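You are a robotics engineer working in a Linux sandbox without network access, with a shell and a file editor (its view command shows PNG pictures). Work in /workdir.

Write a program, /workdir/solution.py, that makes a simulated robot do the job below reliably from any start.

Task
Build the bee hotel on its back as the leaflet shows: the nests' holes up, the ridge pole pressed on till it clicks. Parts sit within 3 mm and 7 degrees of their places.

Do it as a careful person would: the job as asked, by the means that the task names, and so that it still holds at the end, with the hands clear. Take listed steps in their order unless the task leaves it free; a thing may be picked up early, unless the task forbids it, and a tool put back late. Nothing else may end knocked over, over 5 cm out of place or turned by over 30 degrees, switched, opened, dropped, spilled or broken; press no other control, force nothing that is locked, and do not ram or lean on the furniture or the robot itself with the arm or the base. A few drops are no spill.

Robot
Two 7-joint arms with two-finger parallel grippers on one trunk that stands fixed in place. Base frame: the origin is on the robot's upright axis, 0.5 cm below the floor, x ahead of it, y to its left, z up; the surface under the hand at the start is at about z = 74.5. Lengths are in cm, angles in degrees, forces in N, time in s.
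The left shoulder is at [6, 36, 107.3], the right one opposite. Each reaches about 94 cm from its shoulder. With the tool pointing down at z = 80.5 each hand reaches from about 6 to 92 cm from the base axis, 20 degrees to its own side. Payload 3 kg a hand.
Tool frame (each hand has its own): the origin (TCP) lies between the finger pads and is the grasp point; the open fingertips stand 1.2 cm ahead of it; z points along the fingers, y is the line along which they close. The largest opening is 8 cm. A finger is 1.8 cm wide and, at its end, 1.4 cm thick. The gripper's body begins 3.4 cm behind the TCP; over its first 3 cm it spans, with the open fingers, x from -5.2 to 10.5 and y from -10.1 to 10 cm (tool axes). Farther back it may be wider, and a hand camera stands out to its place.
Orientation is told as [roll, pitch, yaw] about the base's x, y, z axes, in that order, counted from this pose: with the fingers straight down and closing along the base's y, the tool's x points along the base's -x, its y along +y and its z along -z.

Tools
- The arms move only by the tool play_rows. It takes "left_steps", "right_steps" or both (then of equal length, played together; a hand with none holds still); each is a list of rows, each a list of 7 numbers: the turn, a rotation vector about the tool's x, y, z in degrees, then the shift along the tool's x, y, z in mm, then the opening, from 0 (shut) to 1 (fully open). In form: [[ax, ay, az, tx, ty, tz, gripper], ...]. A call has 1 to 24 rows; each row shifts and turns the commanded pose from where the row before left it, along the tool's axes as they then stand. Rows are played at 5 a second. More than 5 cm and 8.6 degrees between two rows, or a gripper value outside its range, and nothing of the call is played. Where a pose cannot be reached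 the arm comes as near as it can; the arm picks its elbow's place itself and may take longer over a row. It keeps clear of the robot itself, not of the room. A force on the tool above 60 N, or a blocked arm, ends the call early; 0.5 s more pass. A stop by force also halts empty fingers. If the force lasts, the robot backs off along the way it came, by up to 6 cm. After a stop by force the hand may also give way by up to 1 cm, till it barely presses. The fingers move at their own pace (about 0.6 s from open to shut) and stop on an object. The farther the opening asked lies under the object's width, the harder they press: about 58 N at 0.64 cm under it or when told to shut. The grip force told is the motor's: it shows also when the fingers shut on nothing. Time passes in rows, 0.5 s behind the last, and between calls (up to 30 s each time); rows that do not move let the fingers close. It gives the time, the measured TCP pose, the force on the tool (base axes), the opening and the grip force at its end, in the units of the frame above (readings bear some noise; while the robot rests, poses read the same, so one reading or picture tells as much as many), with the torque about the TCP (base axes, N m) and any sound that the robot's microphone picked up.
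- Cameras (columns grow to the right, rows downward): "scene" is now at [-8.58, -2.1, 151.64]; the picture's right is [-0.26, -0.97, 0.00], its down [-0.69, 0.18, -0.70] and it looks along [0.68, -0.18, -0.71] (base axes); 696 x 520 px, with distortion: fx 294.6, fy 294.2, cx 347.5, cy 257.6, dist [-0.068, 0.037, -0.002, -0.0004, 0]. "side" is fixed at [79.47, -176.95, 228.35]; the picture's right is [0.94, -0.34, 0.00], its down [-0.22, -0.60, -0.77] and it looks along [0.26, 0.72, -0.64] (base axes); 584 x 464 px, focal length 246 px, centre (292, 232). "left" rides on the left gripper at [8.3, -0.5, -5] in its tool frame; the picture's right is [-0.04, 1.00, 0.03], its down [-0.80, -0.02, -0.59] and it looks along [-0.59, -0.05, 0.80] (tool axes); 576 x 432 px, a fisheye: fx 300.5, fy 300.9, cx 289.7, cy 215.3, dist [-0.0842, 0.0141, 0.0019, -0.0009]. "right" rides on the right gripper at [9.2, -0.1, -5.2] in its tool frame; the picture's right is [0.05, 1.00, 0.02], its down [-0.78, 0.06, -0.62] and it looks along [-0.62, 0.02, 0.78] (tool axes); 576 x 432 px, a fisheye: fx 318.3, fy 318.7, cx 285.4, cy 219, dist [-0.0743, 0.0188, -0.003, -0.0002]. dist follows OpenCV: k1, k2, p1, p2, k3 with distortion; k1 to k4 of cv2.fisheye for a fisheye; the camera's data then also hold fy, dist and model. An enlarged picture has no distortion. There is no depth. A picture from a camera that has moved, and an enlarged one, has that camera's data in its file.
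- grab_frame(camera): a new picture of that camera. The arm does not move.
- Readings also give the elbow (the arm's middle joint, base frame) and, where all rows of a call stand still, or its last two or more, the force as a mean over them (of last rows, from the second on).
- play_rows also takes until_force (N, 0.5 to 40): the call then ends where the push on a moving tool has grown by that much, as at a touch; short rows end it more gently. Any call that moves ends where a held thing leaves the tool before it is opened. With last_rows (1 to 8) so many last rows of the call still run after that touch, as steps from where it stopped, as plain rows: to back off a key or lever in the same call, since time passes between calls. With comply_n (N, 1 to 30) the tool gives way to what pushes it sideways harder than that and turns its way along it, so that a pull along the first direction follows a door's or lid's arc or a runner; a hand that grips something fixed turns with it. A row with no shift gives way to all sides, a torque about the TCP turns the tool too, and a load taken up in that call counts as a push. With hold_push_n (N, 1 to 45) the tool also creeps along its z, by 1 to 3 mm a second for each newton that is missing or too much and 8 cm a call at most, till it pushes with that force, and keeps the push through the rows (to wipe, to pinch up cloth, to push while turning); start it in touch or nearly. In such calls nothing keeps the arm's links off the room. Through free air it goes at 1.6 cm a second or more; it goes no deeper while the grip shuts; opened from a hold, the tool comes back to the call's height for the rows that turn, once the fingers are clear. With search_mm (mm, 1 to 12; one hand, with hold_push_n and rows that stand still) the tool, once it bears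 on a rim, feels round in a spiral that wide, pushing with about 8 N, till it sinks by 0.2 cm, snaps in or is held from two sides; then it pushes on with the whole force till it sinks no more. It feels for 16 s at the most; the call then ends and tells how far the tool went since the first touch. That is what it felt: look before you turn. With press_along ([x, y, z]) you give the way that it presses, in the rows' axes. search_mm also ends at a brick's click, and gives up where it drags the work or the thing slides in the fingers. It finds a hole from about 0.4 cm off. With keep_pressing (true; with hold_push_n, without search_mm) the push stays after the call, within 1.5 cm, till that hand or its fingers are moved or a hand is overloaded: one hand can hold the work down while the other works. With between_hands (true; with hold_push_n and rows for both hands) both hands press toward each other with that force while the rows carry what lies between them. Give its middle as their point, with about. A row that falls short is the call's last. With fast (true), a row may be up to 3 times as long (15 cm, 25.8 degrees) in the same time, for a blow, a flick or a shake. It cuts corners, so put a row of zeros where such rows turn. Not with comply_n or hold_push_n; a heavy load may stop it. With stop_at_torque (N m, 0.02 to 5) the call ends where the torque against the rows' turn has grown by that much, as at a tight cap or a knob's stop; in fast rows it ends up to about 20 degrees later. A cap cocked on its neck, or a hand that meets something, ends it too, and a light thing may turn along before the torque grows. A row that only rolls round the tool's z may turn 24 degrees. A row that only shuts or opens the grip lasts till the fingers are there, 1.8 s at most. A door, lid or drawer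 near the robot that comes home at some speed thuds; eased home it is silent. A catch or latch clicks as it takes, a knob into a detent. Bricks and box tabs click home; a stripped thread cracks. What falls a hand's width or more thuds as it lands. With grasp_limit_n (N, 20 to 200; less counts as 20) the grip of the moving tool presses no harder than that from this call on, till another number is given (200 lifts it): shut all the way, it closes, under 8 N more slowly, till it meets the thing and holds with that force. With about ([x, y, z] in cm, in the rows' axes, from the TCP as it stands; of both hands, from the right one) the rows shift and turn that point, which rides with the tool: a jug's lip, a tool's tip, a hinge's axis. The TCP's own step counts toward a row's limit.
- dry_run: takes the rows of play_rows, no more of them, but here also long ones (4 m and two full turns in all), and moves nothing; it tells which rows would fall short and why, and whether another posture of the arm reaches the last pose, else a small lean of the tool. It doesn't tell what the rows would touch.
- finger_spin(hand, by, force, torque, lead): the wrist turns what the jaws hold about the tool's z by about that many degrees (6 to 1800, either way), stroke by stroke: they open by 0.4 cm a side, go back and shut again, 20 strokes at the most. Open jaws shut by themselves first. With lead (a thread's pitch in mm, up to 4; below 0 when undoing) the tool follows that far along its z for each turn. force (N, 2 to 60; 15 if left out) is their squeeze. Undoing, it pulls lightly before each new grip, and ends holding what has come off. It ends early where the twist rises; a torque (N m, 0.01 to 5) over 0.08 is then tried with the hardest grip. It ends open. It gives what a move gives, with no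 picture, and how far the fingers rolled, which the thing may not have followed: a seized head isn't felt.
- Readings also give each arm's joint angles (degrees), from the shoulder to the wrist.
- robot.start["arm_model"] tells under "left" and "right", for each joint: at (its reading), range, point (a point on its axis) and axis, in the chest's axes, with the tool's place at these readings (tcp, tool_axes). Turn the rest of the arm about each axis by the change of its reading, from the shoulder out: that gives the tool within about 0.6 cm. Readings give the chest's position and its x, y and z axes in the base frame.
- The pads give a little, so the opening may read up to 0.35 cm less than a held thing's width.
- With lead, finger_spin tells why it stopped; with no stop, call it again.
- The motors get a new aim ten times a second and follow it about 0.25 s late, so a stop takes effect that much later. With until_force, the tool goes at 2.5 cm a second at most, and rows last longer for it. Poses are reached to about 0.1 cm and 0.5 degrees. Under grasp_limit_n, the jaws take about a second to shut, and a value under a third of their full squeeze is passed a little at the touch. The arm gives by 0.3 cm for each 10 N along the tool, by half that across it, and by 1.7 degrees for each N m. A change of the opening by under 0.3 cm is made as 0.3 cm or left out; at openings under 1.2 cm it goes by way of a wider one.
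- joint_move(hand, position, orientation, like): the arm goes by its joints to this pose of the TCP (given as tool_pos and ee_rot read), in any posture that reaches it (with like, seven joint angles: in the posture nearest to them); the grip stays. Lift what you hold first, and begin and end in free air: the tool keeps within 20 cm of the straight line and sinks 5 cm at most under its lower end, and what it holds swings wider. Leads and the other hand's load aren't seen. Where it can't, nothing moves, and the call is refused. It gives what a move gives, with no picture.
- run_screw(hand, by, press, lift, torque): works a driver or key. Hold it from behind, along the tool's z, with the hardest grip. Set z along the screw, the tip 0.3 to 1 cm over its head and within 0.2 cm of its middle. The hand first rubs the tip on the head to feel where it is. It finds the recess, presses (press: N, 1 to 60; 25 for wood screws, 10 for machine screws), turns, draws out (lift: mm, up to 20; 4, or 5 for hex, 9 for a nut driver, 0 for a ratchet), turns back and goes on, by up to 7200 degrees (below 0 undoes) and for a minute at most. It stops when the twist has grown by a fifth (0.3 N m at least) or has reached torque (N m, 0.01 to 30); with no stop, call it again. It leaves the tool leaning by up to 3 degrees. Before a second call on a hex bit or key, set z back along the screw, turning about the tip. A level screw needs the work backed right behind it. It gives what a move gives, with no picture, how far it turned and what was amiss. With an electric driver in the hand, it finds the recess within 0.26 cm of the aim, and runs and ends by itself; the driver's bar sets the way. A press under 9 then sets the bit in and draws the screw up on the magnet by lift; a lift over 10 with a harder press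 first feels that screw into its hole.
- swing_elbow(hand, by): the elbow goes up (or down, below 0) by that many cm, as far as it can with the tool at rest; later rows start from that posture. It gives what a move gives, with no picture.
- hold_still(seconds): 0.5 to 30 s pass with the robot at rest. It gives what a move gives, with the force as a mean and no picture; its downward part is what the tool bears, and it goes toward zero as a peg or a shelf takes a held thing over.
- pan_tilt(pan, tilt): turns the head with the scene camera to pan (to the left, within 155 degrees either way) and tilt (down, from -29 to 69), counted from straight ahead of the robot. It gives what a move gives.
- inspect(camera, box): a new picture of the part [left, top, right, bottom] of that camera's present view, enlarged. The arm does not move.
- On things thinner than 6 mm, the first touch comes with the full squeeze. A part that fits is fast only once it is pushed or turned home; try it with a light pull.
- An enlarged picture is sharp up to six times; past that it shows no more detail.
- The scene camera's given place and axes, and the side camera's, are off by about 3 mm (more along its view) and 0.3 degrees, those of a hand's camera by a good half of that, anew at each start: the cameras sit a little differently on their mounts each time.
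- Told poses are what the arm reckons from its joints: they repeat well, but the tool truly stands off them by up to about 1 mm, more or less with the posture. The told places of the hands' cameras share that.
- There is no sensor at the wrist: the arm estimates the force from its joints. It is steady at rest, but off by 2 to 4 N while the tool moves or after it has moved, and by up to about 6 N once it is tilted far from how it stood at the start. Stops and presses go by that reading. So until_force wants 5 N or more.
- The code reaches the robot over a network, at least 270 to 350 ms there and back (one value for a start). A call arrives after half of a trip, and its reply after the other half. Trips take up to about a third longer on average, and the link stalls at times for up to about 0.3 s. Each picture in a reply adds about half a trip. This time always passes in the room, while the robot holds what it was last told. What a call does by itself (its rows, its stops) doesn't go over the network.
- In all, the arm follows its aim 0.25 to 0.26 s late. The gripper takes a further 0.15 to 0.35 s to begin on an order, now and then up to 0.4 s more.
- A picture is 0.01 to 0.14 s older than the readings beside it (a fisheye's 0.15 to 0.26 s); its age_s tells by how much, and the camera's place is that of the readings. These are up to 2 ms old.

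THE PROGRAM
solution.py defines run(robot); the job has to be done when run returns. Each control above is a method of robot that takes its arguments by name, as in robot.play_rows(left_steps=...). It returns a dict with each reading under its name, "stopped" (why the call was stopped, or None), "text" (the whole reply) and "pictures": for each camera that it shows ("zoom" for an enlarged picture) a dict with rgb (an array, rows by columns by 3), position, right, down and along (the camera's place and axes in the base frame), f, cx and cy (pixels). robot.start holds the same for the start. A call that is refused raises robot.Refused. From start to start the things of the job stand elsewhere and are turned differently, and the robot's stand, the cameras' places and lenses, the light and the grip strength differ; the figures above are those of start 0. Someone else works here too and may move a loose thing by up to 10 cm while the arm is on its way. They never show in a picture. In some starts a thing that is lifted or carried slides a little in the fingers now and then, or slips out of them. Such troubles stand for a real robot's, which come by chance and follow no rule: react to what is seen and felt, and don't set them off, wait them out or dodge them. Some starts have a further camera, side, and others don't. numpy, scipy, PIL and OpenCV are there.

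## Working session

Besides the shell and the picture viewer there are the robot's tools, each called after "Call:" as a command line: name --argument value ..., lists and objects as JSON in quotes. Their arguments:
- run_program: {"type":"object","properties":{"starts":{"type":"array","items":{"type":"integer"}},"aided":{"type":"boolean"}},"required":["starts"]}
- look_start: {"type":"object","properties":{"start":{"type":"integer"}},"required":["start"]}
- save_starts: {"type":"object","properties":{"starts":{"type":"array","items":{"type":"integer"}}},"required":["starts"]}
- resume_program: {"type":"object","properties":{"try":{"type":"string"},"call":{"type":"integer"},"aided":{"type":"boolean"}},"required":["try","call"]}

Start 0 reads:
t: 0.0
left_tool_pos: [64.92, 1.32, 99.93]
left_ee_rot: [0.0, 0.0, 0.0]
left_force: [0.0, 0.0, 0.0]
left_torque: [0.0, 0.0, 0.0]
left_opening: 8.01
left_grasp_force: 0.0
left_joint angles: [26.4, 27.4, 4.9, 90.9, -2.6, 61.7, 32.0]
left_elbow: [25.3, 25.59, 131.6]
right_tool_pos: [41.17, -32.56, 106.78]
right_ee_rot: [0.0, 0.0, 0.0]
right_force: [0.0, 0.0, 0.0]
right_torque: [0.0, 0.0, 0.0]
right_opening: 8.01
right_grasp_force: 0.1
right_joint angles: [0.7, -35.0, 4.6, 152.4, 3.0, 62.5, 3.0]
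right_elbow: [-5.41, -35.5, 137.91]
chest position: [0.0, -0.01, 107.29]
chest axes: [[1.0, 0.0003, 0.0], [-0.0003, 1.0, 0.0], [0.0, 0.0, 1.0]]
head pan, tilt: [-15.0, 45.5]
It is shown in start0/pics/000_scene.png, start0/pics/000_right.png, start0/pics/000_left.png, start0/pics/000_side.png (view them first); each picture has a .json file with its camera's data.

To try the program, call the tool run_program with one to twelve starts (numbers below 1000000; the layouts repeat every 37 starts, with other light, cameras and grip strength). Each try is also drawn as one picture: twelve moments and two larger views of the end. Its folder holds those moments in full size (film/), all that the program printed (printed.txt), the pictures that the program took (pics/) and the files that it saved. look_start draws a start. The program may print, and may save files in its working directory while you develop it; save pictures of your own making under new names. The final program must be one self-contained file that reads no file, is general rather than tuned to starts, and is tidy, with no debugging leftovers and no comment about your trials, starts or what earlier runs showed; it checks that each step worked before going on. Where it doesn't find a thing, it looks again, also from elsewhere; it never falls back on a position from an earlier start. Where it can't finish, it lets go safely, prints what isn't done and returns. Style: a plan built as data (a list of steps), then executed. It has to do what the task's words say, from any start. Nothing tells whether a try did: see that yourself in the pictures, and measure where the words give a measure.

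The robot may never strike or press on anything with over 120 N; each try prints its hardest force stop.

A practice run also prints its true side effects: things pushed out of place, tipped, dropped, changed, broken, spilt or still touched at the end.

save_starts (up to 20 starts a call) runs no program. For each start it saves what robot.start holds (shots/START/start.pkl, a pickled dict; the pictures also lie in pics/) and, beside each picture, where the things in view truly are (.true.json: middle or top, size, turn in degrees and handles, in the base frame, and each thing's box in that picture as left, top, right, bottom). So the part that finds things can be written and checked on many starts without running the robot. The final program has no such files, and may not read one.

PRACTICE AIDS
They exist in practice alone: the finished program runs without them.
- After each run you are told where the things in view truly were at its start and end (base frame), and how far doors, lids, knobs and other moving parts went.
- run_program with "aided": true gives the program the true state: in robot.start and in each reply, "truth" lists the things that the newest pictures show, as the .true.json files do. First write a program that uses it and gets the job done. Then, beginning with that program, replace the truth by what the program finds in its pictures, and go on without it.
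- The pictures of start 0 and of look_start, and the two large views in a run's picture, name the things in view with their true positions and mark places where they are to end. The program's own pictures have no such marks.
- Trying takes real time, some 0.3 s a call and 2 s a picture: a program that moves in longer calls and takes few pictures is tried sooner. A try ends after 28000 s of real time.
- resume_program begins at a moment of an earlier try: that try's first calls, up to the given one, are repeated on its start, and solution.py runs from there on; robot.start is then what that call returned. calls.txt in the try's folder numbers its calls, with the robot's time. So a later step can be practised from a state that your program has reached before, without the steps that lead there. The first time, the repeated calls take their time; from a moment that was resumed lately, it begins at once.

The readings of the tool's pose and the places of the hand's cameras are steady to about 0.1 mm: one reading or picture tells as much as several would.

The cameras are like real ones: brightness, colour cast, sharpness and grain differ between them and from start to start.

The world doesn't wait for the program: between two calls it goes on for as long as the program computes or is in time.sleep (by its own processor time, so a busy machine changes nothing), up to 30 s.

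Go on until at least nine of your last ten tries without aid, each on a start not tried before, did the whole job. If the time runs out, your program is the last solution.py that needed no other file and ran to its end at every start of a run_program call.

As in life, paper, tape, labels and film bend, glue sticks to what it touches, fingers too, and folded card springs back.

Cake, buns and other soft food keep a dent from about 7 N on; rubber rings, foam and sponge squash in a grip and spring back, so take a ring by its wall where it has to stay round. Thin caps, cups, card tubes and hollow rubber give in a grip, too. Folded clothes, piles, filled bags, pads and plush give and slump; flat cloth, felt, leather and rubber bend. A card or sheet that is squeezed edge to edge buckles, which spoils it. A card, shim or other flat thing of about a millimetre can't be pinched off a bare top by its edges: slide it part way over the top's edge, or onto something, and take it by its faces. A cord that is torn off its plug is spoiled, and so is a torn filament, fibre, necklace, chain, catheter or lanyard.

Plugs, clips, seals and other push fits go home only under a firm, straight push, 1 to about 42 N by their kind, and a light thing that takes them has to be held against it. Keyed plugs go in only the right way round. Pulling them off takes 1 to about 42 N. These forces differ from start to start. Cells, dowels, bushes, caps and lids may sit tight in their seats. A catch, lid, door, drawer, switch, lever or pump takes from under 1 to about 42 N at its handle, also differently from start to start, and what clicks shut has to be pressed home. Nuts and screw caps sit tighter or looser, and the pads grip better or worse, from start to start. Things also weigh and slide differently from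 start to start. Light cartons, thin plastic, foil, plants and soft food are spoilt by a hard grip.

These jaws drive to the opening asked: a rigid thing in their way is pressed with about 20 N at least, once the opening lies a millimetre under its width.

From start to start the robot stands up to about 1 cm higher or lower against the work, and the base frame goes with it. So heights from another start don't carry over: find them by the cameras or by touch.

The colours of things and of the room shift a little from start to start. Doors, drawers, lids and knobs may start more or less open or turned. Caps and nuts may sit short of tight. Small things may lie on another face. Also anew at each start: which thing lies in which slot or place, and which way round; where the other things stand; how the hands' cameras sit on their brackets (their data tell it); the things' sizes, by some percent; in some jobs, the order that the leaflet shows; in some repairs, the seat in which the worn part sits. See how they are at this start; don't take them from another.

```bash
cd /workdir; ls -laR . | head -60; cat start0/pics/*.json | head -200
```

```text
.:
total 16
drwxr-xr-x  4 agent agent 4096 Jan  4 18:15 .
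drwxr-xr-x 22 root  root  4096 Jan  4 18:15 ..
drwxr-xr-x  2 agent agent 4096 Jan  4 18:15 pics
drwxr-xr-x  3 agent agent 4096 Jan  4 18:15 start0

./pics:
total 8
drwxr-xr-x 2 agent agent 4096 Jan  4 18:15 .
drwxr-xr-x 4 agent agent 4096 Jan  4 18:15 ..

./start0:
total 12
drwxr-xr-x 3 agent agent 4096 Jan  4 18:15 .
drwxr-xr-x 4 agent agent 4096 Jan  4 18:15 ..
drwxr-xr-x 2 agent agent 4096 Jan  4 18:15 pics

./start0/pics:
total 1636
drwxr-xr-x 2 agent agent   4096 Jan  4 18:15 .
drwxr-xr-x 3 agent agent   4096 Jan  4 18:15 ..
-rw-r--r-- 1 agent agent    271 Jan  1  1970 000_left.json
-rw-r--r-- 1 agent agent 334017 Jan  1  1970 000_left.png
-rw-r--r-- 1 agent agent    274 Jan  1  1970 000_right.json
-rw-r--r-- 1 agent agent 370646 Jan  1  1970 000_right.png
-rw-r--r-- 1 agent agent    272 Jan  1  1970 000_scene.json
-rw-r--r-- 1 agent agent 453901 Jan  1  1970 000_scene.png
-rw-r--r-- 1 agent agent    196 Jan  1  1970 000_side.json
-rw-r--r-- 1 agent agent 483622 Jan  1  1970 000_side.png
{"position": [56.5, 0.7, 104.88], "right": [0.0407, 0.9988, -0.0264], "down": [0.8038, -0.017, 0.5946], "along": [0.5934, -0.0454, -0.8036], "f": 300.5, "cx": 289.7, "cy": 215.3, "fy": 300.9, "dist": [-0.0842, 0.0141, 0.0019, -0.0009], "model": "fisheye", "age_s": 0.167}{"position": [32.01, -32.65, 112.0], "right": [-0.0541, 0.9982, -0.0229], "down": [0.7807, 0.0566, 0.6223], "along": [0.6226, 0.0159, -0.7825], "f": 318.3, "cx": 285.4, "cy": 219.0, "fy": 318.7, "dist": [-0.0743, 0.0188, -0.003, -0.0002], "model": "fisheye", "age_s": 0.188}{"position": [-8.58, -2.1, 151.64], "right": [-0.2588, -0.9659, 0.0], "down": [-0.6889, 0.1846, -0.7009], "along": [0.677, -0.1814, -0.7132], "f": 294.6, "cx": 347.5, "cy": 257.6, "fy": 294.2, "dist": [-0.068, 0.037, -0.002, -0.0004, 0], "model": "radial",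 "age_s": 0.025}{"position": [79.47, -176.95, 228.35], "right": [0.939, -0.344, 0.0], "down": [-0.2202, -0.6011, -0.7683], "along": [0.2643, 0.7214, -0.6401], "f": 246.3, "cx": 292.0, "cy": 232.0, "age_s": 0.045}
```

View /workdir/start0/pics/000_scene.png

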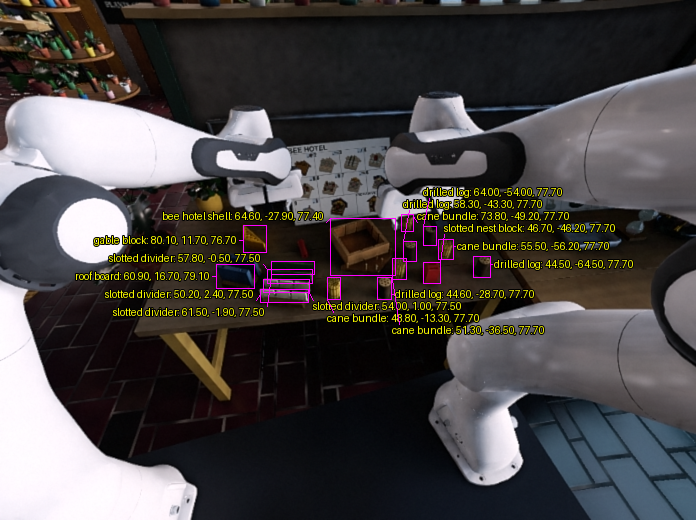

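View /workdir/start0/pics/000_right.png

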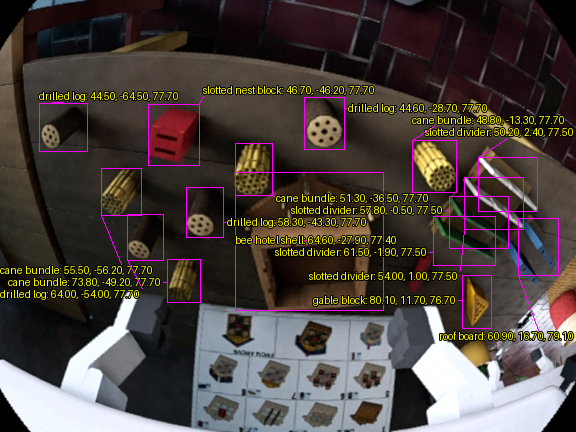

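View /workdir/start0/pics/000_left.png

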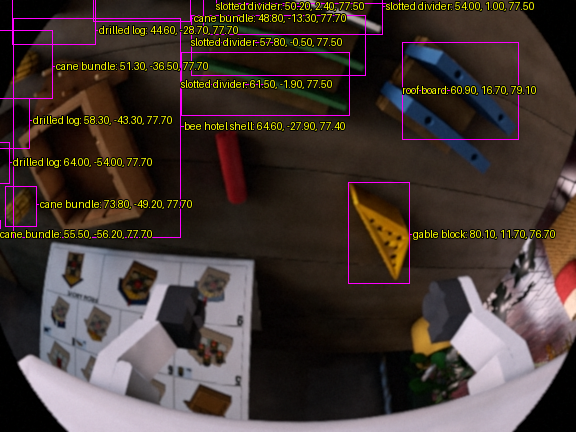

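View /workdir/start0/pics/000_side.png

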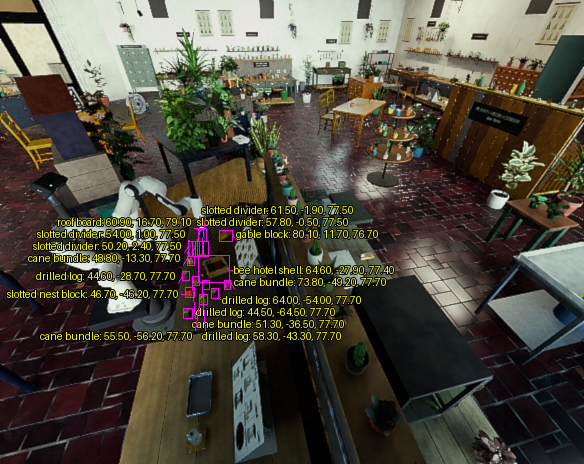

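Call:
save_starts --starts '[0,1,2,3,4,5,6,7,8,9,10,11,12,13,14,15,16,17,18,19]'

```text
shots/0: start.pkl, pics/000_scene.true.json, pics/000_right.true.json, pics/000_left.true.json, pics/000_side.true.json
shots/1: start.pkl, pics/000_scene.true.json, pics/000_right.true.json, pics/000_left.true.json, pics/000_side.true.json
shots/2: start.pkl, pics/000_scene.true.json, pics/000_right.true.json, pics/000_left.true.json, pics/000_side.true.json
shots/3: start.pkl, pics/000_scene.true.json, pics/000_right.true.json, pics/000_left.true.json, pics/000_side.true.json
shots/4: start.pkl, pics/000_scene.true.json, pics/000_right.true.json, pics/000_left.true.json, pics/000_side.true.json
shots/5: start.pkl, pics/000_scene.true.json, pics/000_right.true.json, pics/000_left.true.json, pics/000_side.true.json
shots/6: start.pkl, pics/000_scene.true.json, pics/000_right.true.json, pics/000_left.true.json, pics/000_side.true.json
shots/7: start.pkl, pics/000_scene.true.json, pics/000_right.true.json, pics/000_left.true.json, pics/000_side.true.json
shots/8: start.pkl, pics/000_scene.true.json, pics/000_right.true.json, pics/000_left.true.json, pics/000_side.true.json
shots/9: start.pkl, pics/000_scene.true.json, pics/000_right.true.json, pics/000_left.true.json, pics/000_side.true.json
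shots/10: start.pkl, pics/000_scene.true.json, pics/000_right.true.json, pics/000_left.true.json, pics/000_side.true.json
shots/11: start.pkl, pics/000_scene.true.json, pics/000_right.true.json, pics/000_left.true.json, pics/000_side.true.json
shots/12: start.pkl, pics/000_scene.true.json, pics/000_right.true.json, pics/000_left.true.json, pics/000_side.true.json
shots/13: start.pkl, pics/000_scene.true.json, pics/000_right.true.json, pics/000_left.true.json, pics/000_side.true.json
shots/14: start.pkl, pics/000_scene.true.json, pics/000_right.true.json, pics/000_left.true.json, pics/000_side.true.json
shots/15: start.pkl, pics/000_scene.true.json, pics/000_right.true.json, pics/000_left.true.json, pics/000_side.true.json
shots/16: start.pkl, pics/000_scene.true.json, pics/000_right.true.json, pics/000_left.true.json, pics/000_side.true.json
shots/17: start.pkl, pics/000_scene.true.json, pics/000_right.true.json, pics/000_left.true.json, pics/000_side.true.json
shots/18: start.pkl, pics/000_scene.true.json, pics/000_right.true.json, pics/000_left.true.json, pics/000_side.true.json
shots/19: start.pkl, pics/000_scene.true.json, pics/000_right.true.json, pics/000_left.true.json, pics/000_side.true.json
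```

```bash
cd /workdir; nproc; free -g; python3 -c "import cv2, numpy, scipy; print(cv2.__version__, numpy.__version__, scipy.__version__)"; python3 --version; pip list 2>/dev/null | head -80
```

```text
2
               total        used        free      shared  buff/cache   available
Mem:               3           0           3           0           0           3
Swap:              0           0           0
4.12.0 2.3.5 1.16.1
Python 3.13.15
```

```bash
cd /workdir; ls -la shots/0 shots/0/pics; cat shots/0/pics/000_scene.true.json; echo; python3 -c "
import pickle
d=pickle.load(open('shots/0/start.pkl','rb'))
for k,v in d.items():
    if k=='pictures':
        for c,p in v.items(): print(c,{a:(b if a!='rgb' else b.shape) for a,b in p.items()})
    else: print(k,':',v)
"; python3 -c "import pkgutil; print([m.name for m in pkgutil.iter_modules() if 'site-packages' in str(m.module_finder)])"; which gcc g++ cc
```

```text
shots/0:
total 3332
drwxr-xr-x  3 agent agent    4096 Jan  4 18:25 .
drwxr-xr-x 22 agent agent    4096 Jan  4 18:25 ..
drwxr-xr-x  2 agent agent    4096 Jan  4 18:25 pics
-rw-r--r--  1 agent agent 3397006 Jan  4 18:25 start.pkl

shots/0/pics:
total 1632
drwxr-xr-x 2 agent agent   4096 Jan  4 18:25 .
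drwxr-xr-x 3 agent agent   4096 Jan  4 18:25 ..
-rw-r--r-- 1 agent agent    271 Jan  1  1970 000_left.json
-rw-r--r-- 1 agent agent 330515 Jan  1  1970 000_left.png
-rw-r--r-- 1 agent agent   2571 Jan  1  1970 000_left.true.json
-rw-r--r-- 1 agent agent    274 Jan  1  1970 000_right.json
-rw-r--r-- 1 agent agent 362611 Jan  1  1970 000_right.png
-rw-r--r-- 1 agent agent   2652 Jan  1  1970 000_right.true.json
-rw-r--r-- 1 agent agent    272 Jan  1  1970 000_scene.json
-rw-r--r-- 1 agent agent 454820 Jan  1  1970 000_scene.png
-rw-r--r-- 1 agent agent   2655 Jan  1  1970 000_scene.true.json
-rw-r--r-- 1 agent agent    196 Jan  1  1970 000_side.json
-rw-r--r-- 1 agent agent 474648 Jan  1  1970 000_side.png
-rw-r--r-- 1 agent agent   2655 Jan  1  1970 000_side.true.json
{"time_s": 0.0, "things": [{"name": "bee hotel shell", "centre": [64.6, -27.9, 77.4], "size": [21.9, 23.4, 5.8], "yaw": 100.0, "tilt": 0, "foot_top_z": [74.5, 80.3], "box": [330, 218, 395, 275]}, {"name": "slotted divider", "centre": [50.2, 2.4, 77.5], "size": [14.6, 0.6, 4.4], "yaw": 69.0, "tilt": 0, "foot_top_z": [75.3, 79.7], "box": [260, 289, 308, 302]}, {"name": "slotted divider", "centre": [54.0, 1.0, 77.5], "size": [14.6, 0.6, 4.4], "yaw": 69.0, "tilt": 0, "foot_top_z": [75.3, 79.7], "box": [263, 279, 309, 292]}, {"name": "slotted divider", "centre": [57.8, -0.5, 77.5], "size": [14.6, 0.6, 4.4], "yaw": 69.0, "tilt": 0, "foot_top_z": [75.3, 79.7], "box": [267, 269, 312, 283]}, {"name": "slotted divider", "centre": [61.5, -1.9, 77.5], "size": [14.6, 0.6, 4.4], "yaw": 69.0, "tilt": 0, "foot_top_z": [75.3, 79.7], "box": [271, 261, 314, 274]}, {"name": "drilled log", "centre": [44.5, -64.5, 77.7], "size": [4.0, 4.0, 6.4], "yaw": -57.0, "tilt": 0, "foot_top_z": [74.5, 81.0], "box": [473, 256, 490, 277]}, {"name":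 "cane bundle", "centre": [48.8, -13.3, 77.7], "size": [4.0, 4.0, 6.4], "yaw": -7.0, "tilt": 0, "foot_top_z": [74.5, 81.0], "box": [327, 277, 340, 299]}, {"name": "drilled log", "centre": [44.6, -28.7, 77.7], "size": [4.0, 4.0, 6.4], "yaw": -12.0, "tilt": 0, "foot_top_z": [74.5, 81.0], "box": [377, 277, 391, 299]}, {"name": "cane bundle", "centre": [73.8, -49.2, 77.7], "size": [4.0, 4.0, 6.4], "yaw": -16.0, "tilt": 0, "foot_top_z": [74.5, 81.0], "box": [401, 214, 413, 231]}, {"name": "slotted nest block", "centre": [46.7, -46.2, 77.7], "size": [4.0, 4.0, 6.4], "yaw": -14.0, "tilt": 0, "foot_top_z": [74.5, 81.0], "box": [423, 262, 440, 283]}, {"name": "cane bundle", "centre": [51.3, -36.5, 77.7], "size": [4.0, 4.0, 6.4], "yaw": -16.0, "tilt": 0, "foot_top_z": [74.5, 81.0], "box": [392, 258, 406, 279]}, {"name": "drilled log", "centre": [58.3, -43.3, 77.7], "size": [4.0, 4.0, 6.4], "yaw": -16.0, "tilt": 0, "foot_top_z": [74.5, 81.0], "box": [403, 241, 416, 261]}, {"name": "cane bundle", "centre": [55.5, -56.2, 77.7], "size": [4.0, 4.0, 6.4], "yaw": 17.0, "tilt": 0, "foot_top_z": [74.5, 81.0], "box": [438, 239, 453, 259]}, {"name": "drilled log", "centre": [64.0, -54.0, 77.7], "size": [4.0, 4.0, 6.4], "yaw": -37.0, "tilt": 0, "foot_top_z": [74.5, 81.0], "box": [423, 226, 436, 245]}, {"name": "gable block", "centre": [80.1, 11.7, 76.7], "size": [14.5, 4.1, 4.4], "yaw": 29.0, "tilt": 0, "foot_top_z": [74.5, 78.9], "box": [243, 225, 266, 252]}, {"name": "roof board", "centre": [60.9, 16.7, 79.1], "size": [11.1, 1.4, 7.5], "yaw": -119.0, "tilt": 0, "foot_top_z": [75.3, 82.9], "box": [216, 264, 254, 288]}]}
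stopped : None
text : t: 0.0
left_tool_pos: [64.92, 1.32, 99.93]
left_ee_rot: [0.0, 0.0, 0.0]
left_force: [0.0, 0.0, 0.0]
left_torque: [0.0, 0.0, 0.0]
left_opening: 8.01
left_grasp_force: 0.0
left_joint angles: [26.4, 27.4, 4.9, 90.9, -2.6, 61.7, 32.0]
left_elbow: [25.3, 25.59, 131.6]
right_tool_pos: [41.17, -32.56, 106.78]
right_ee_rot: [0.0, 0.0, 0.0]
right_force: [0.0, 0.0, 0.0]
right_torque: [0.0, 0.0, 0.0]
right_opening: 8.01
right_grasp_force: 0.1
right_joint angles: [0.7, -35.0, 4.6, 152.4, 3.0, 62.5, 3.0]
right_elbow: [-5.41, -35.5, 137.91]
chest position: [0.0, -0.01, 107.29]
chest axes: [[1.0, 0.0003, 0.0], [-0.0003, 1.0, 0.0], [0.0, 0.0, 1.0]]
head pan, tilt: [-15.0, 45.5]
t : 0.0
left_tool_pos : [64.92, 1.32, 99.93]
left_ee_rot : [0.0, 0.0, 0.0]
left_force : [0.0, 0.0, 0.0]
left_torque : [0.0, 0.0, 0.0]
left_opening : 8.01
left_grasp_force : 0.0
left_joint angles : [26.4, 27.4, 4.9, 90.9, -2.6, 61.7, 32.0]
left_elbow : [25.3, 25.59, 131.6]
right_tool_pos : [41.17, -32.56, 106.78]
right_ee_rot : [0.0, 0.0, 0.0]
right_force : [0.0, 0.0, 0.0]
right_torque : [0.0, 0.0, 0.0]
right_opening : 8.01
right_grasp_force : 0.1
right_joint angles : [0.7, -35.0, 4.6, 152.4, 3.0, 62.5, 3.0]
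right_elbow : [-5.41, -35.5, 137.91]
chest position : [0.0, -0.01, 107.29]
chest axes : [[1.0, 0.0003, 0.0], [-0.0003, 1.0, 0.0], [0.0, 0.0, 1.0]]
head pan, tilt : [-15.0, 45.5]
scene {'position': array([ -8.58,  -2.1 , 151.64]), 'right': array([-0.2588, -0.9659,  0.    ]), 'down': array([-0.6889,  0.1846, -0.7009]), 'along': array([ 0.677 , -0.1814, -0.7132]), 'f': 294.6, 'cx': 347.5, 'cy': 257.6, 'fy': 294.2, 'dist': array([-0.068 ,  0.037 , -0.002 , -0.0004,  0.    ]), 'model': 'radial', 'age_s': 0.025, 'rgb': (520, 696, 3)}
right {'position': array([ 32.01, -32.65, 112.  ]), 'right': array([-0.0541,  0.9982, -0.0229]), 'down': array([0.7807, 0.0566, 0.6223]), 'along': array([ 0.6226,  0.0159, -0.7825]), 'f': 318.3, 'cx': 285.4, 'cy': 219.0, 'fy': 318.7, 'dist': array([-0.0743,  0.0188, -0.003 , -0.0002]), 'model': 'fisheye', 'age_s': 0.188, 'rgb': (432, 576, 3)}
left {'position': array([ 56.5 ,   0.7 , 104.88]), 'right': array([ 0.0407,  0.9988, -0.0264]), 'down': array([ 0.8038, -0.017 ,  0.5946]), 'along': array([ 0.5934, -0.0454, -0.8036]), 'f': 300.5, 'cx': 289.7, 'cy': 215.3, 'fy': 300.9, 'dist': array([-0.0842,  0.0141,  0.0019, -0.0009]), 'model': 'fisheye', 'age_s': 0.167, 'rgb': (432, 576, 3)}
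side {'position': array([  79.47, -176.95,  228.35]), 'right': array([ 0.939, -0.344,  0.   ]), 'down': array([-0.2202, -0.6011, -0.7683]), 'along': array([ 0.2643,  0.7214, -0.6401]), 'f': 246.3, 'cx': 292.0, 'cy': 232.0, 'age_s': 0.045, 'rgb': (464, 584, 3)}
arm_model : {'left': {'at': [26.42, 27.45, 4.92, 90.92, -2.59, 61.74, 32.03], 'range': [[-164.0, 164.0], [-99.0, 99.0], [-164.0, 164.0], [6.0, 174.0], [-164.0, 164.0], [-33.0, 179.0], [-209.0, 119.0]], 'point': [[6.0, 36.0, 0.0], [6.0, 36.0, 0.0], [19.04, 29.52, 28.04], [25.26, 25.64, 24.25], [57.45, 5.96, 13.34], [57.45, 5.96, 13.34], [64.91, 1.29, 2.64]], 'axis': [[0.0, 0.0, -1.0], [0.4449, 0.8956, 0.0], [-0.4128, 0.2051, -0.8874], [0.5115, 0.8584, -0.0396], [-0.747, 0.4669, 0.4734], [0.5302, 0.8479, 0.0003], [-0.0003, -0.0002, 1.0]], 'slides': [False, False, False, False, False, False, False], 'tcp': [64.92, 1.3, -7.36], 'tool_axes': [[-1.0, -0.0003, -0.0003], [-0.0003, 1.0, 0.0002], [0.0003, 0.0002, -1.0]]}, 'right': {'at': [0.66, -35.02, 4.59, 152.44, 2.97, 62.54, 3.02], 'range': [[-164.0, 164.0], [-99.0, 99.0], [-164.0, 164.0], [6.0, 174.0], [-164.0, 164.0], [-33.0, 179.0], [-209.0, 119.0]], 'point': [[6.0, -36.0, 0.0], [6.0, -36.0, 0.0], [-12.13, -36.21, 25.88], [-5.41, -35.47, 30.6], [32.39, -33.03, 20.19], [32.39, -33.03, 20.19], [41.17, -32.56, 9.49]], 'axis': [[0.0, 0.0, 1.0], [-0.0115, 0.9999, 0.0], [-0.5738, -0.0066, 0.819], [-0.0769, 0.996, -0.0459], [0.886, 0.0472, -0.4613], [-0.0531, 0.9986, 0.0001], [-0.0002, 0.0001, -1.0]], 'slides': [False, False, False, False, False, False, False], 'tcp': [41.17, -32.56, -0.51], 'tool_axes': [[-1.0, -0.0004, 0.0002], [-0.0004, 1.0, 0.0001], [-0.0002, 0.0001, -1.0]]}}
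['OpenGL', 'PIL', 'absl', 'etils', 'fsspec', 'glfw', 'importlib_resources', 'mujoco', 'numpy', 'scipy', 'typing_extensions', 'zipp']which: no gcc in (/usr/local/sbin:/usr/local/bin:/usr/sbin:/usr/bin:/sbin:/bin)
which: no g++ in (/usr/local/sbin:/usr/local/bin:/usr/sbin:/usr/bin:/sbin:/bin)
which: no cc in (/usr/local/sbin:/usr/local/bin:/usr/sbin:/usr/bin:/sbin:/bin)
```

```bash
cd /workdir; python3 -c "
import json,pickle,glob
for s in range(20):
    d=pickle.load(open(f'shots/{s}/start.pkl','rb'))
    print('== start',s, d['left_tool_pos'],d['left_ee_rot'],d['right_tool_pos'],d['right_ee_rot'],d['head pan, tilt'],d['chest position'],list(d['pictures']))
    seen={}
    for f in glob.glob(f'shots/{s}/pics/*.true.json'):
        for t in json.load(open(f))['things']:
            seen[(t['name'],tuple(t['centre']))]=t
    if s<6:
      for k in sorted(seen):
        t=seen[k]; print('   ',t['name'],t['centre'],t['size'],t['yaw'],t['tilt'],t['foot_top_z'],{a:b for a,b in t.items() if a not in('name','centre','size','yaw','tilt','foot_top_z','box')})
"
python3 -c "
from PIL import Image
ims=[Image.open(f'/workdir/shots/{s}/pics/000_scene.png') for s in range(1,10)]
W,H=ims[0].size
m=Image.new('RGB',(W*3,H*3))
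for i,im in enumerate(ims): m.paste(im,((i%3)*W,(i//3)*H))
m.save('/workdir/pics/m1.png')
"
```

```text
== start 0 [64.92, 1.32, 99.93] [0.0, 0.0, 0.0] [41.17, -32.56, 106.78] [0.0, 0.0, 0.0] [-15.0, 45.5] [0.0, -0.01, 107.29] ['scene', 'right', 'left', 'side']
    bee hotel shell [64.6, -27.9, 77.4] [21.9, 23.4, 5.8] 100.0 0 [74.5, 80.3] {}
    cane bundle [48.8, -13.3, 77.7] [4.0, 4.0, 6.4] -7.0 0 [74.5, 81.0] {}
    cane bundle [51.3, -36.5, 77.7] [4.0, 4.0, 6.4] -16.0 0 [74.5, 81.0] {}
    cane bundle [55.5, -56.2, 77.7] [4.0, 4.0, 6.4] 17.0 0 [74.5, 81.0] {}
    cane bundle [73.8, -49.2, 77.7] [4.0, 4.0, 6.4] -16.0 0 [74.5, 81.0] {}
    drilled log [44.5, -64.5, 77.7] [4.0, 4.0, 6.4] -57.0 0 [74.5, 81.0] {}
    drilled log [44.6, -28.7, 77.7] [4.0, 4.0, 6.4] -12.0 0 [74.5, 81.0] {}
    drilled log [58.3, -43.3, 77.7] [4.0, 4.0, 6.4] -16.0 0 [74.5, 81.0] {}
    drilled log [64.0, -54.0, 77.7] [4.0, 4.0, 6.4] -37.0 0 [74.5, 81.0] {}
    gable block [80.1, 11.7, 76.7] [14.5, 4.1, 4.4] 29.0 0 [74.5, 78.9] {}
    roof board [60.9, 16.7, 79.1] [11.1, 1.4, 7.5] -119.0 0 [75.3, 82.9] {}
    slotted divider [50.2, 2.4, 77.5] [14.6, 0.6, 4.4] 69.0 0 [75.3, 79.7] {}
    slotted divider [54.0, 1.0, 77.5] [14.6, 0.6, 4.4] 69.0 0 [75.3, 79.7] {}
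    slotted divider [57.8, -0.5, 77.5] [14.6, 0.6, 4.4] 69.0 0 [75.3, 79.7] {}
    slotted divider [61.5, -1.9, 77.5] [14.6, 0.6, 4.4] 69.0 0 [75.3, 79.7] {}
    slotted nest block [46.7, -46.2, 77.7] [4.0, 4.0, 6.4] -14.0 0 [74.5, 81.0] {}
== start 1 [67.8, 14.79, 108.74] [0.0, 0.0, 0.1] [57.38, -24.56, 100.38] [0.0, 0.0, 0.1] [-6.2, 45.2] [0.01, 0.01, 107.3] ['scene', 'right', 'left', 'side']
    bee hotel shell [74.9, -11.2, 77.1] [21.6, 23.0, 5.8] -112.0 0 [74.2, 79.9] {}
    cane bundle [56.1, -3.2, 77.4] [3.9, 3.9, 6.4] 41.0 0 [74.2, 80.5] {}
    cane bundle [61.4, -32.3, 77.4] [3.9, 3.9, 6.4] -30.0 0 [74.2, 80.5] {}
    cane bundle [66.7, -30.7, 77.4] [3.9, 3.9, 6.4] -143.0 0 [74.2, 80.5] {}
    cane bundle [76.1, -31.8, 77.4] [3.9, 3.9, 6.4] -40.0 0 [74.2, 80.5] {}
    drilled log [57.4, -21.9, 77.4] [3.9, 3.9, 6.4] -94.0 0 [74.2, 80.5] {}
    drilled log [63.9, -40.0, 77.4] [3.9, 3.9, 6.4] 165.0 0 [74.2, 80.5] {}
    drilled log [78.0, -56.4, 77.4] [3.9, 3.9, 6.4] 58.0 0 [74.2, 80.5] {}
    drilled log [82.2, -38.3, 77.4] [3.9, 3.9, 6.4] -90.0 0 [74.2, 80.5] {}
    gable block [77.1, 22.2, 76.4] [14.3, 4.1, 4.4] 179.0 0 [74.2, 78.6] {}
    roof board [77.3, 31.3, 78.7] [10.9, 1.4, 7.4] 101.0 0 [75.0, 82.4] {}
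    slotted divider [67.4, 9.3, 77.2] [14.4, 0.6, 4.4] -91.0 0 [75.0, 79.4] {}
    slotted divider [71.4, 9.3, 77.2] [14.4, 0.6, 4.4] 89.0 0 [75.0, 79.4] {}
    slotted divider [75.3, 9.3, 77.2] [14.4, 0.6, 4.4] 89.0 0 [75.0, 79.4] {}
    slotted divider [79.3, 9.2, 77.2] [14.4, 0.6, 4.4] -91.0 0 [75.0, 79.4] {}
    slotted nest block [86.1, -50.5, 77.4] [4.0, 4.0, 6.4] 129.0 0 [74.2, 80.5] {}
== start 2 [55.86, 25.18, 107.58] [0.0, 0.0, 0.0] [51.7, -23.81, 104.31] [0.0, 0.0, -0.1] [-2.4, 45.9] [0.0, -0.0, 107.3] ['scene', 'right', 'left', 'side']
    bee hotel shell [69.4, -1.3, 76.2] [21.7, 23.1, 5.8] 173.0 0 [73.4, 79.1] {}
    cane bundle [50.0, -26.0, 76.5] [3.9, 3.9, 6.4] 84.0 0 [73.4, 79.7] {}
    cane bundle [58.9, -49.9, 76.5] [3.9, 3.9, 6.4] 71.0 0 [73.4, 79.7] {}
    cane bundle [73.1, -16.2, 76.5] [3.9, 3.9, 6.4] -175.0 0 [73.4, 79.7] {}
    cane bundle [89.0, -19.6, 76.5] [3.9, 3.9, 6.4] -178.0 0 [73.4, 79.7] {}
    drilled log [51.3, -4.6, 76.5] [3.9, 3.9, 6.4] 22.0 0 [73.4, 79.7] {}
    drilled log [57.1, -26.4, 76.5] [3.9, 3.9, 6.4] -152.0 0 [73.4, 79.7] {}
    drilled log [70.0, -23.8, 76.5] [3.9, 3.9, 6.4] 162.0 0 [73.4, 79.7] {}
    drilled log [78.6, -36.6, 76.5] [3.9, 3.9, 6.4] 82.0 0 [73.4, 79.7] {}
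    gable block [87.1, 30.8, 75.6] [14.3, 4.1, 4.4] -64.0 0 [73.4, 77.7] {}
    roof board [59.0, 40.4, 77.9] [11.0, 1.4, 7.5] 89.0 0 [74.2, 81.6] {}
    slotted divider [56.2, 20.8, 76.3] [14.4, 0.6, 4.4] 88.0 0 [74.2, 78.5] {}
    slotted divider [60.2, 20.7, 76.3] [14.4, 0.6, 4.4] -92.0 0 [74.2, 78.5] {}
    slotted divider [64.1, 20.5, 76.3] [14.4, 0.6, 4.4] -92.0 0 [74.2, 78.5] {}
    slotted divider [68.1, 20.3, 76.3] [14.4, 0.6, 4.4] 88.0 0 [74.2, 78.5] {}
    slotted nest block [52.4, -35.2, 76.5] [4.0, 4.0, 6.4] 13.0 0 [73.4, 79.7] {}
== start 3 [60.61, 20.94, 106.53] [0.0, 0.0, 0.0] [55.39, -29.03, 99.9] [0.0, 0.0, 0.0] [-2.2, 44.9] [-0.0, 0.01, 107.3] ['scene', 'right', 'left', 'side']
    bee hotel shell [78.1, -9.4, 77.6] [22.9, 24.3, 6.1] 180.0 0 [74.5, 80.6] {}
    cane bundle [57.2, -35.0, 77.9] [4.2, 4.2, 6.7] -127.0 0 [74.5, 81.2] {}
    cane bundle [63.1, -30.0, 77.9] [4.2, 4.2, 6.7] 145.0 0 [74.5, 81.2] {}
    cane bundle [72.6, -26.1, 77.9] [4.2, 4.2, 6.7] 49.0 0 [74.5, 81.2] {}
    cane bundle [86.2, -28.5, 77.9] [4.2, 4.2, 6.7] -115.0 0 [74.5, 81.2] {}
    drilled log [53.2, -17.6, 77.9] [4.2, 4.2, 6.7] -82.0 0 [74.5, 81.2] {}
    drilled log [57.4, -44.8, 77.9] [4.2, 4.2, 6.7] -8.0 0 [74.5, 81.2] {}
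    drilled log [60.7, -17.5, 77.9] [4.2, 4.2, 6.7] -1.0 0 [74.5, 81.2] {}
    drilled log [77.5, -47.0, 77.9] [4.2, 4.2, 6.7] 78.0 0 [74.5, 81.2] {}
    gable block [78.4, 34.2, 76.8] [15.1, 4.3, 4.6] 108.0 0 [74.5, 79.1] {}
    roof board [64.9, 35.0, 79.3] [11.5, 1.5, 7.9] 101.0 0 [75.4, 83.2] {}
    slotted divider [53.3, 16.2, 77.7] [15.2, 0.6, 4.6] 82.0 0 [75.4, 80.0] {}
    slotted divider [57.5, 15.6, 77.7] [15.2, 0.6, 4.6] 82.0 0 [75.4, 80.0] {}
    slotted divider [61.7, 15.1, 77.7] [15.2, 0.6, 4.6] 82.0 0 [75.4, 80.0] {}
    slotted divider [65.8, 14.5, 77.7] [15.2, 0.6, 4.6] 82.0 0 [75.4, 80.0] {}
    slotted nest block [66.0, -39.6, 77.9] [4.2, 4.2, 6.7] -42.0 0 [74.5, 81.2] {}
== start 4 [48.25, 37.68, 101.26] [0.0, 0.0, 0.0] [48.16, -5.45, 101.78] [-0.1, 0.1, 0.0] [5.4, 45.9] [-0.01, 0.01, 107.3] ['scene', 'right', 'left', 'side']
    bee hotel shell [64.5, 10.7, 77.7] [21.5, 22.9, 5.7] -84.0 0 [74.8, 80.6] {}
    cane bundle [47.8, 0.6, 78.0] [3.9, 3.9, 6.3] 52.0 0 [74.8, 81.2] {}
    cane bundle [51.6, -16.0, 78.0] [3.9, 3.9, 6.3] -139.0 0 [74.8, 81.2] {}
    cane bundle [60.8, -5.3, 78.0] [3.9, 3.9, 6.3] -173.0 0 [74.8, 81.2] {}
    cane bundle [82.1, -8.4, 78.0] [3.9, 3.9, 6.3] 66.0 0 [74.8, 81.2] {}
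    drilled log [55.9, -31.6, 78.0] [3.9, 3.9, 6.3] -44.0 0 [74.8, 81.2] {}
    drilled log [64.3, -25.3, 78.0] [3.9, 3.9, 6.3] 108.0 0 [74.8, 81.2] {}
    drilled log [72.1, -17.3, 78.0] [3.9, 3.9, 6.3] 134.0 0 [74.8, 81.2] {}
    drilled log [79.3, 6.9, 78.0] [3.9, 3.9, 6.3] -118.0 0 [74.8, 81.2] {}
    gable block [74.7, 36.7, 77.0] [14.2, 4.0, 4.3] -78.0 0 [74.8, 79.2] {}
    roof board [45.0, 42.1, 79.3] [10.9, 1.4, 7.4] 104.0 0 [75.6, 83.0] {}
    slotted divider [51.7, 28.6, 77.8] [14.3, 0.6, 4.3] 114.0 0 [75.6, 80.0] {}
    slotted divider [55.3, 30.2, 77.8] [14.3, 0.6, 4.3] 114.0 0 [75.6, 80.0] {}
    slotted divider [59.5, 30.6, 77.8] [14.3, 0.6, 4.3] 114.0 0 [75.6, 80.0] {}
    slotted divider [62.6, 33.4, 77.8] [14.3, 0.6, 4.3] 114.0 0 [75.6, 80.0] {}
    slotted nest block [74.8, -23.9, 78.0] [4.0, 4.0, 6.3] 113.0 0 [74.8, 81.2] {}
== start 5 [53.78, 24.23, 108.27] [0.0, 0.1, -0.1] [59.47, -28.79, 104.01] [0.0, 0.0, 0.0] [-2.2, 46.2] [0.02, 0.01, 107.32] ['scene', 'right', 'left', 'side']
    bee hotel shell [67.9, 3.4, 76.9] [21.5, 22.9, 5.7] -101.0 0 [74.0, 79.7] {}
    cane bundle [58.4, -47.6, 77.2] [3.9, 3.9, 6.3] -95.0 0 [74.0, 80.3] {}
    cane bundle [59.9, -39.8, 77.2] [3.9, 3.9, 6.3] -70.0 0 [74.0, 80.3] {}
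    cane bundle [75.7, -13.3, 77.2] [3.9, 3.9, 6.3] 9.0 0 [74.0, 80.3] {}
    cane bundle [85.7, -27.4, 77.2] [3.9, 3.9, 6.3] 95.0 0 [74.0, 80.3] {}
    drilled log [48.3, -16.6, 77.2] [3.9, 3.9, 6.3] -70.0 0 [74.0, 80.3] {}
    drilled log [55.7, -33.0, 77.2] [3.9, 3.9, 6.3] 94.0 0 [74.0, 80.3] {}
    drilled log [60.8, -14.7, 77.2] [3.9, 3.9, 6.3] 93.0 0 [74.0, 80.3] {}
    drilled log [88.5, -37.9, 77.2] [3.9, 3.9, 6.3] 45.0 0 [74.0, 80.3] {}
    gable block [76.1, 40.2, 76.2] [14.2, 4.0, 4.3] -8.0 0 [74.0, 78.3] {}
    roof board [52.7, 37.7, 78.5] [10.8, 1.4, 7.4] 88.0 0 [74.8, 82.2] {}
    slotted divider [55.6, 22.0, 77.0] [14.3, 0.6, 4.3] 93.0 0 [74.8, 79.1] {}
    slotted divider [59.6, 22.2, 77.0] [14.3, 0.6, 4.3] 93.0 0 [74.8, 79.1] {}
    slotted divider [63.5, 22.5, 77.0] [14.3, 0.6, 4.3] 93.0 0 [74.8, 79.1] {}
    slotted divider [67.4, 22.7, 77.0] [14.3, 0.6, 4.3] 93.0 0 [74.8, 79.1] {}
    slotted nest block [59.0, -23.0, 77.2] [3.9, 3.9, 6.3] 64.0 0 [74.0, 80.3] {}
== start 6 [53.77, 24.6, 108.57] [0.0, 0.0, 0.1] [63.89, -16.43, 101.87] [0.1, 0.1, 0.1] [5.9, 44.1] [0.0, 0.0, 107.3] ['scene', 'right', 'left', 'side']
== start 7 [67.52, 12.31, 101.98] [0.0, 0.0, -0.1] [44.17, -30.28, 98.42] [0.0, 0.0, 0.0] [-8.8, 47.3] [0.01, -0.01, 107.31] ['scene', 'right', 'left', 'side']
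== start 8 [50.68, 23.01, 109.79] [0.0, 0.1, 0.1] [53.6, -28.51, 107.73] [0.0, 0.0, 0.0] [-6.8, 47.8] [0.01, 0.01, 107.3] ['scene', 'right', 'left', 'side']
== start 9 [64.61, 2.17, 108.82] [0.0, 0.0, 0.0] [26.99, -72.38, 99.39] [0.0, 0.0, 0.0] [-14.3, 47.8] [0.0, -0.0, 107.29] ['scene', 'right', 'left', 'side']
== start 10 [66.93, 13.75, 101.61] [0.0, -0.1, 0.1] [50.07, -32.65, 105.7] [0.0, 0.0, 0.1] [-5.3, 46.6] [-0.0, 0.01, 107.31] ['scene', 'right', 'left', 'side']Traceback (most recent call last):
  File "<string>", line 5, in <module>
    print('== start',s, d['left_tool_pos'],d['left_ee_rot'],d['right_tool_pos'],d['right_ee_rot'],d['head pan, tilt'],d['chest position'],list(d['pictures']))
                                                                                                  ~^^^^^^^^^^^^^^^^^^
KeyError: 'head pan, tilt'
```

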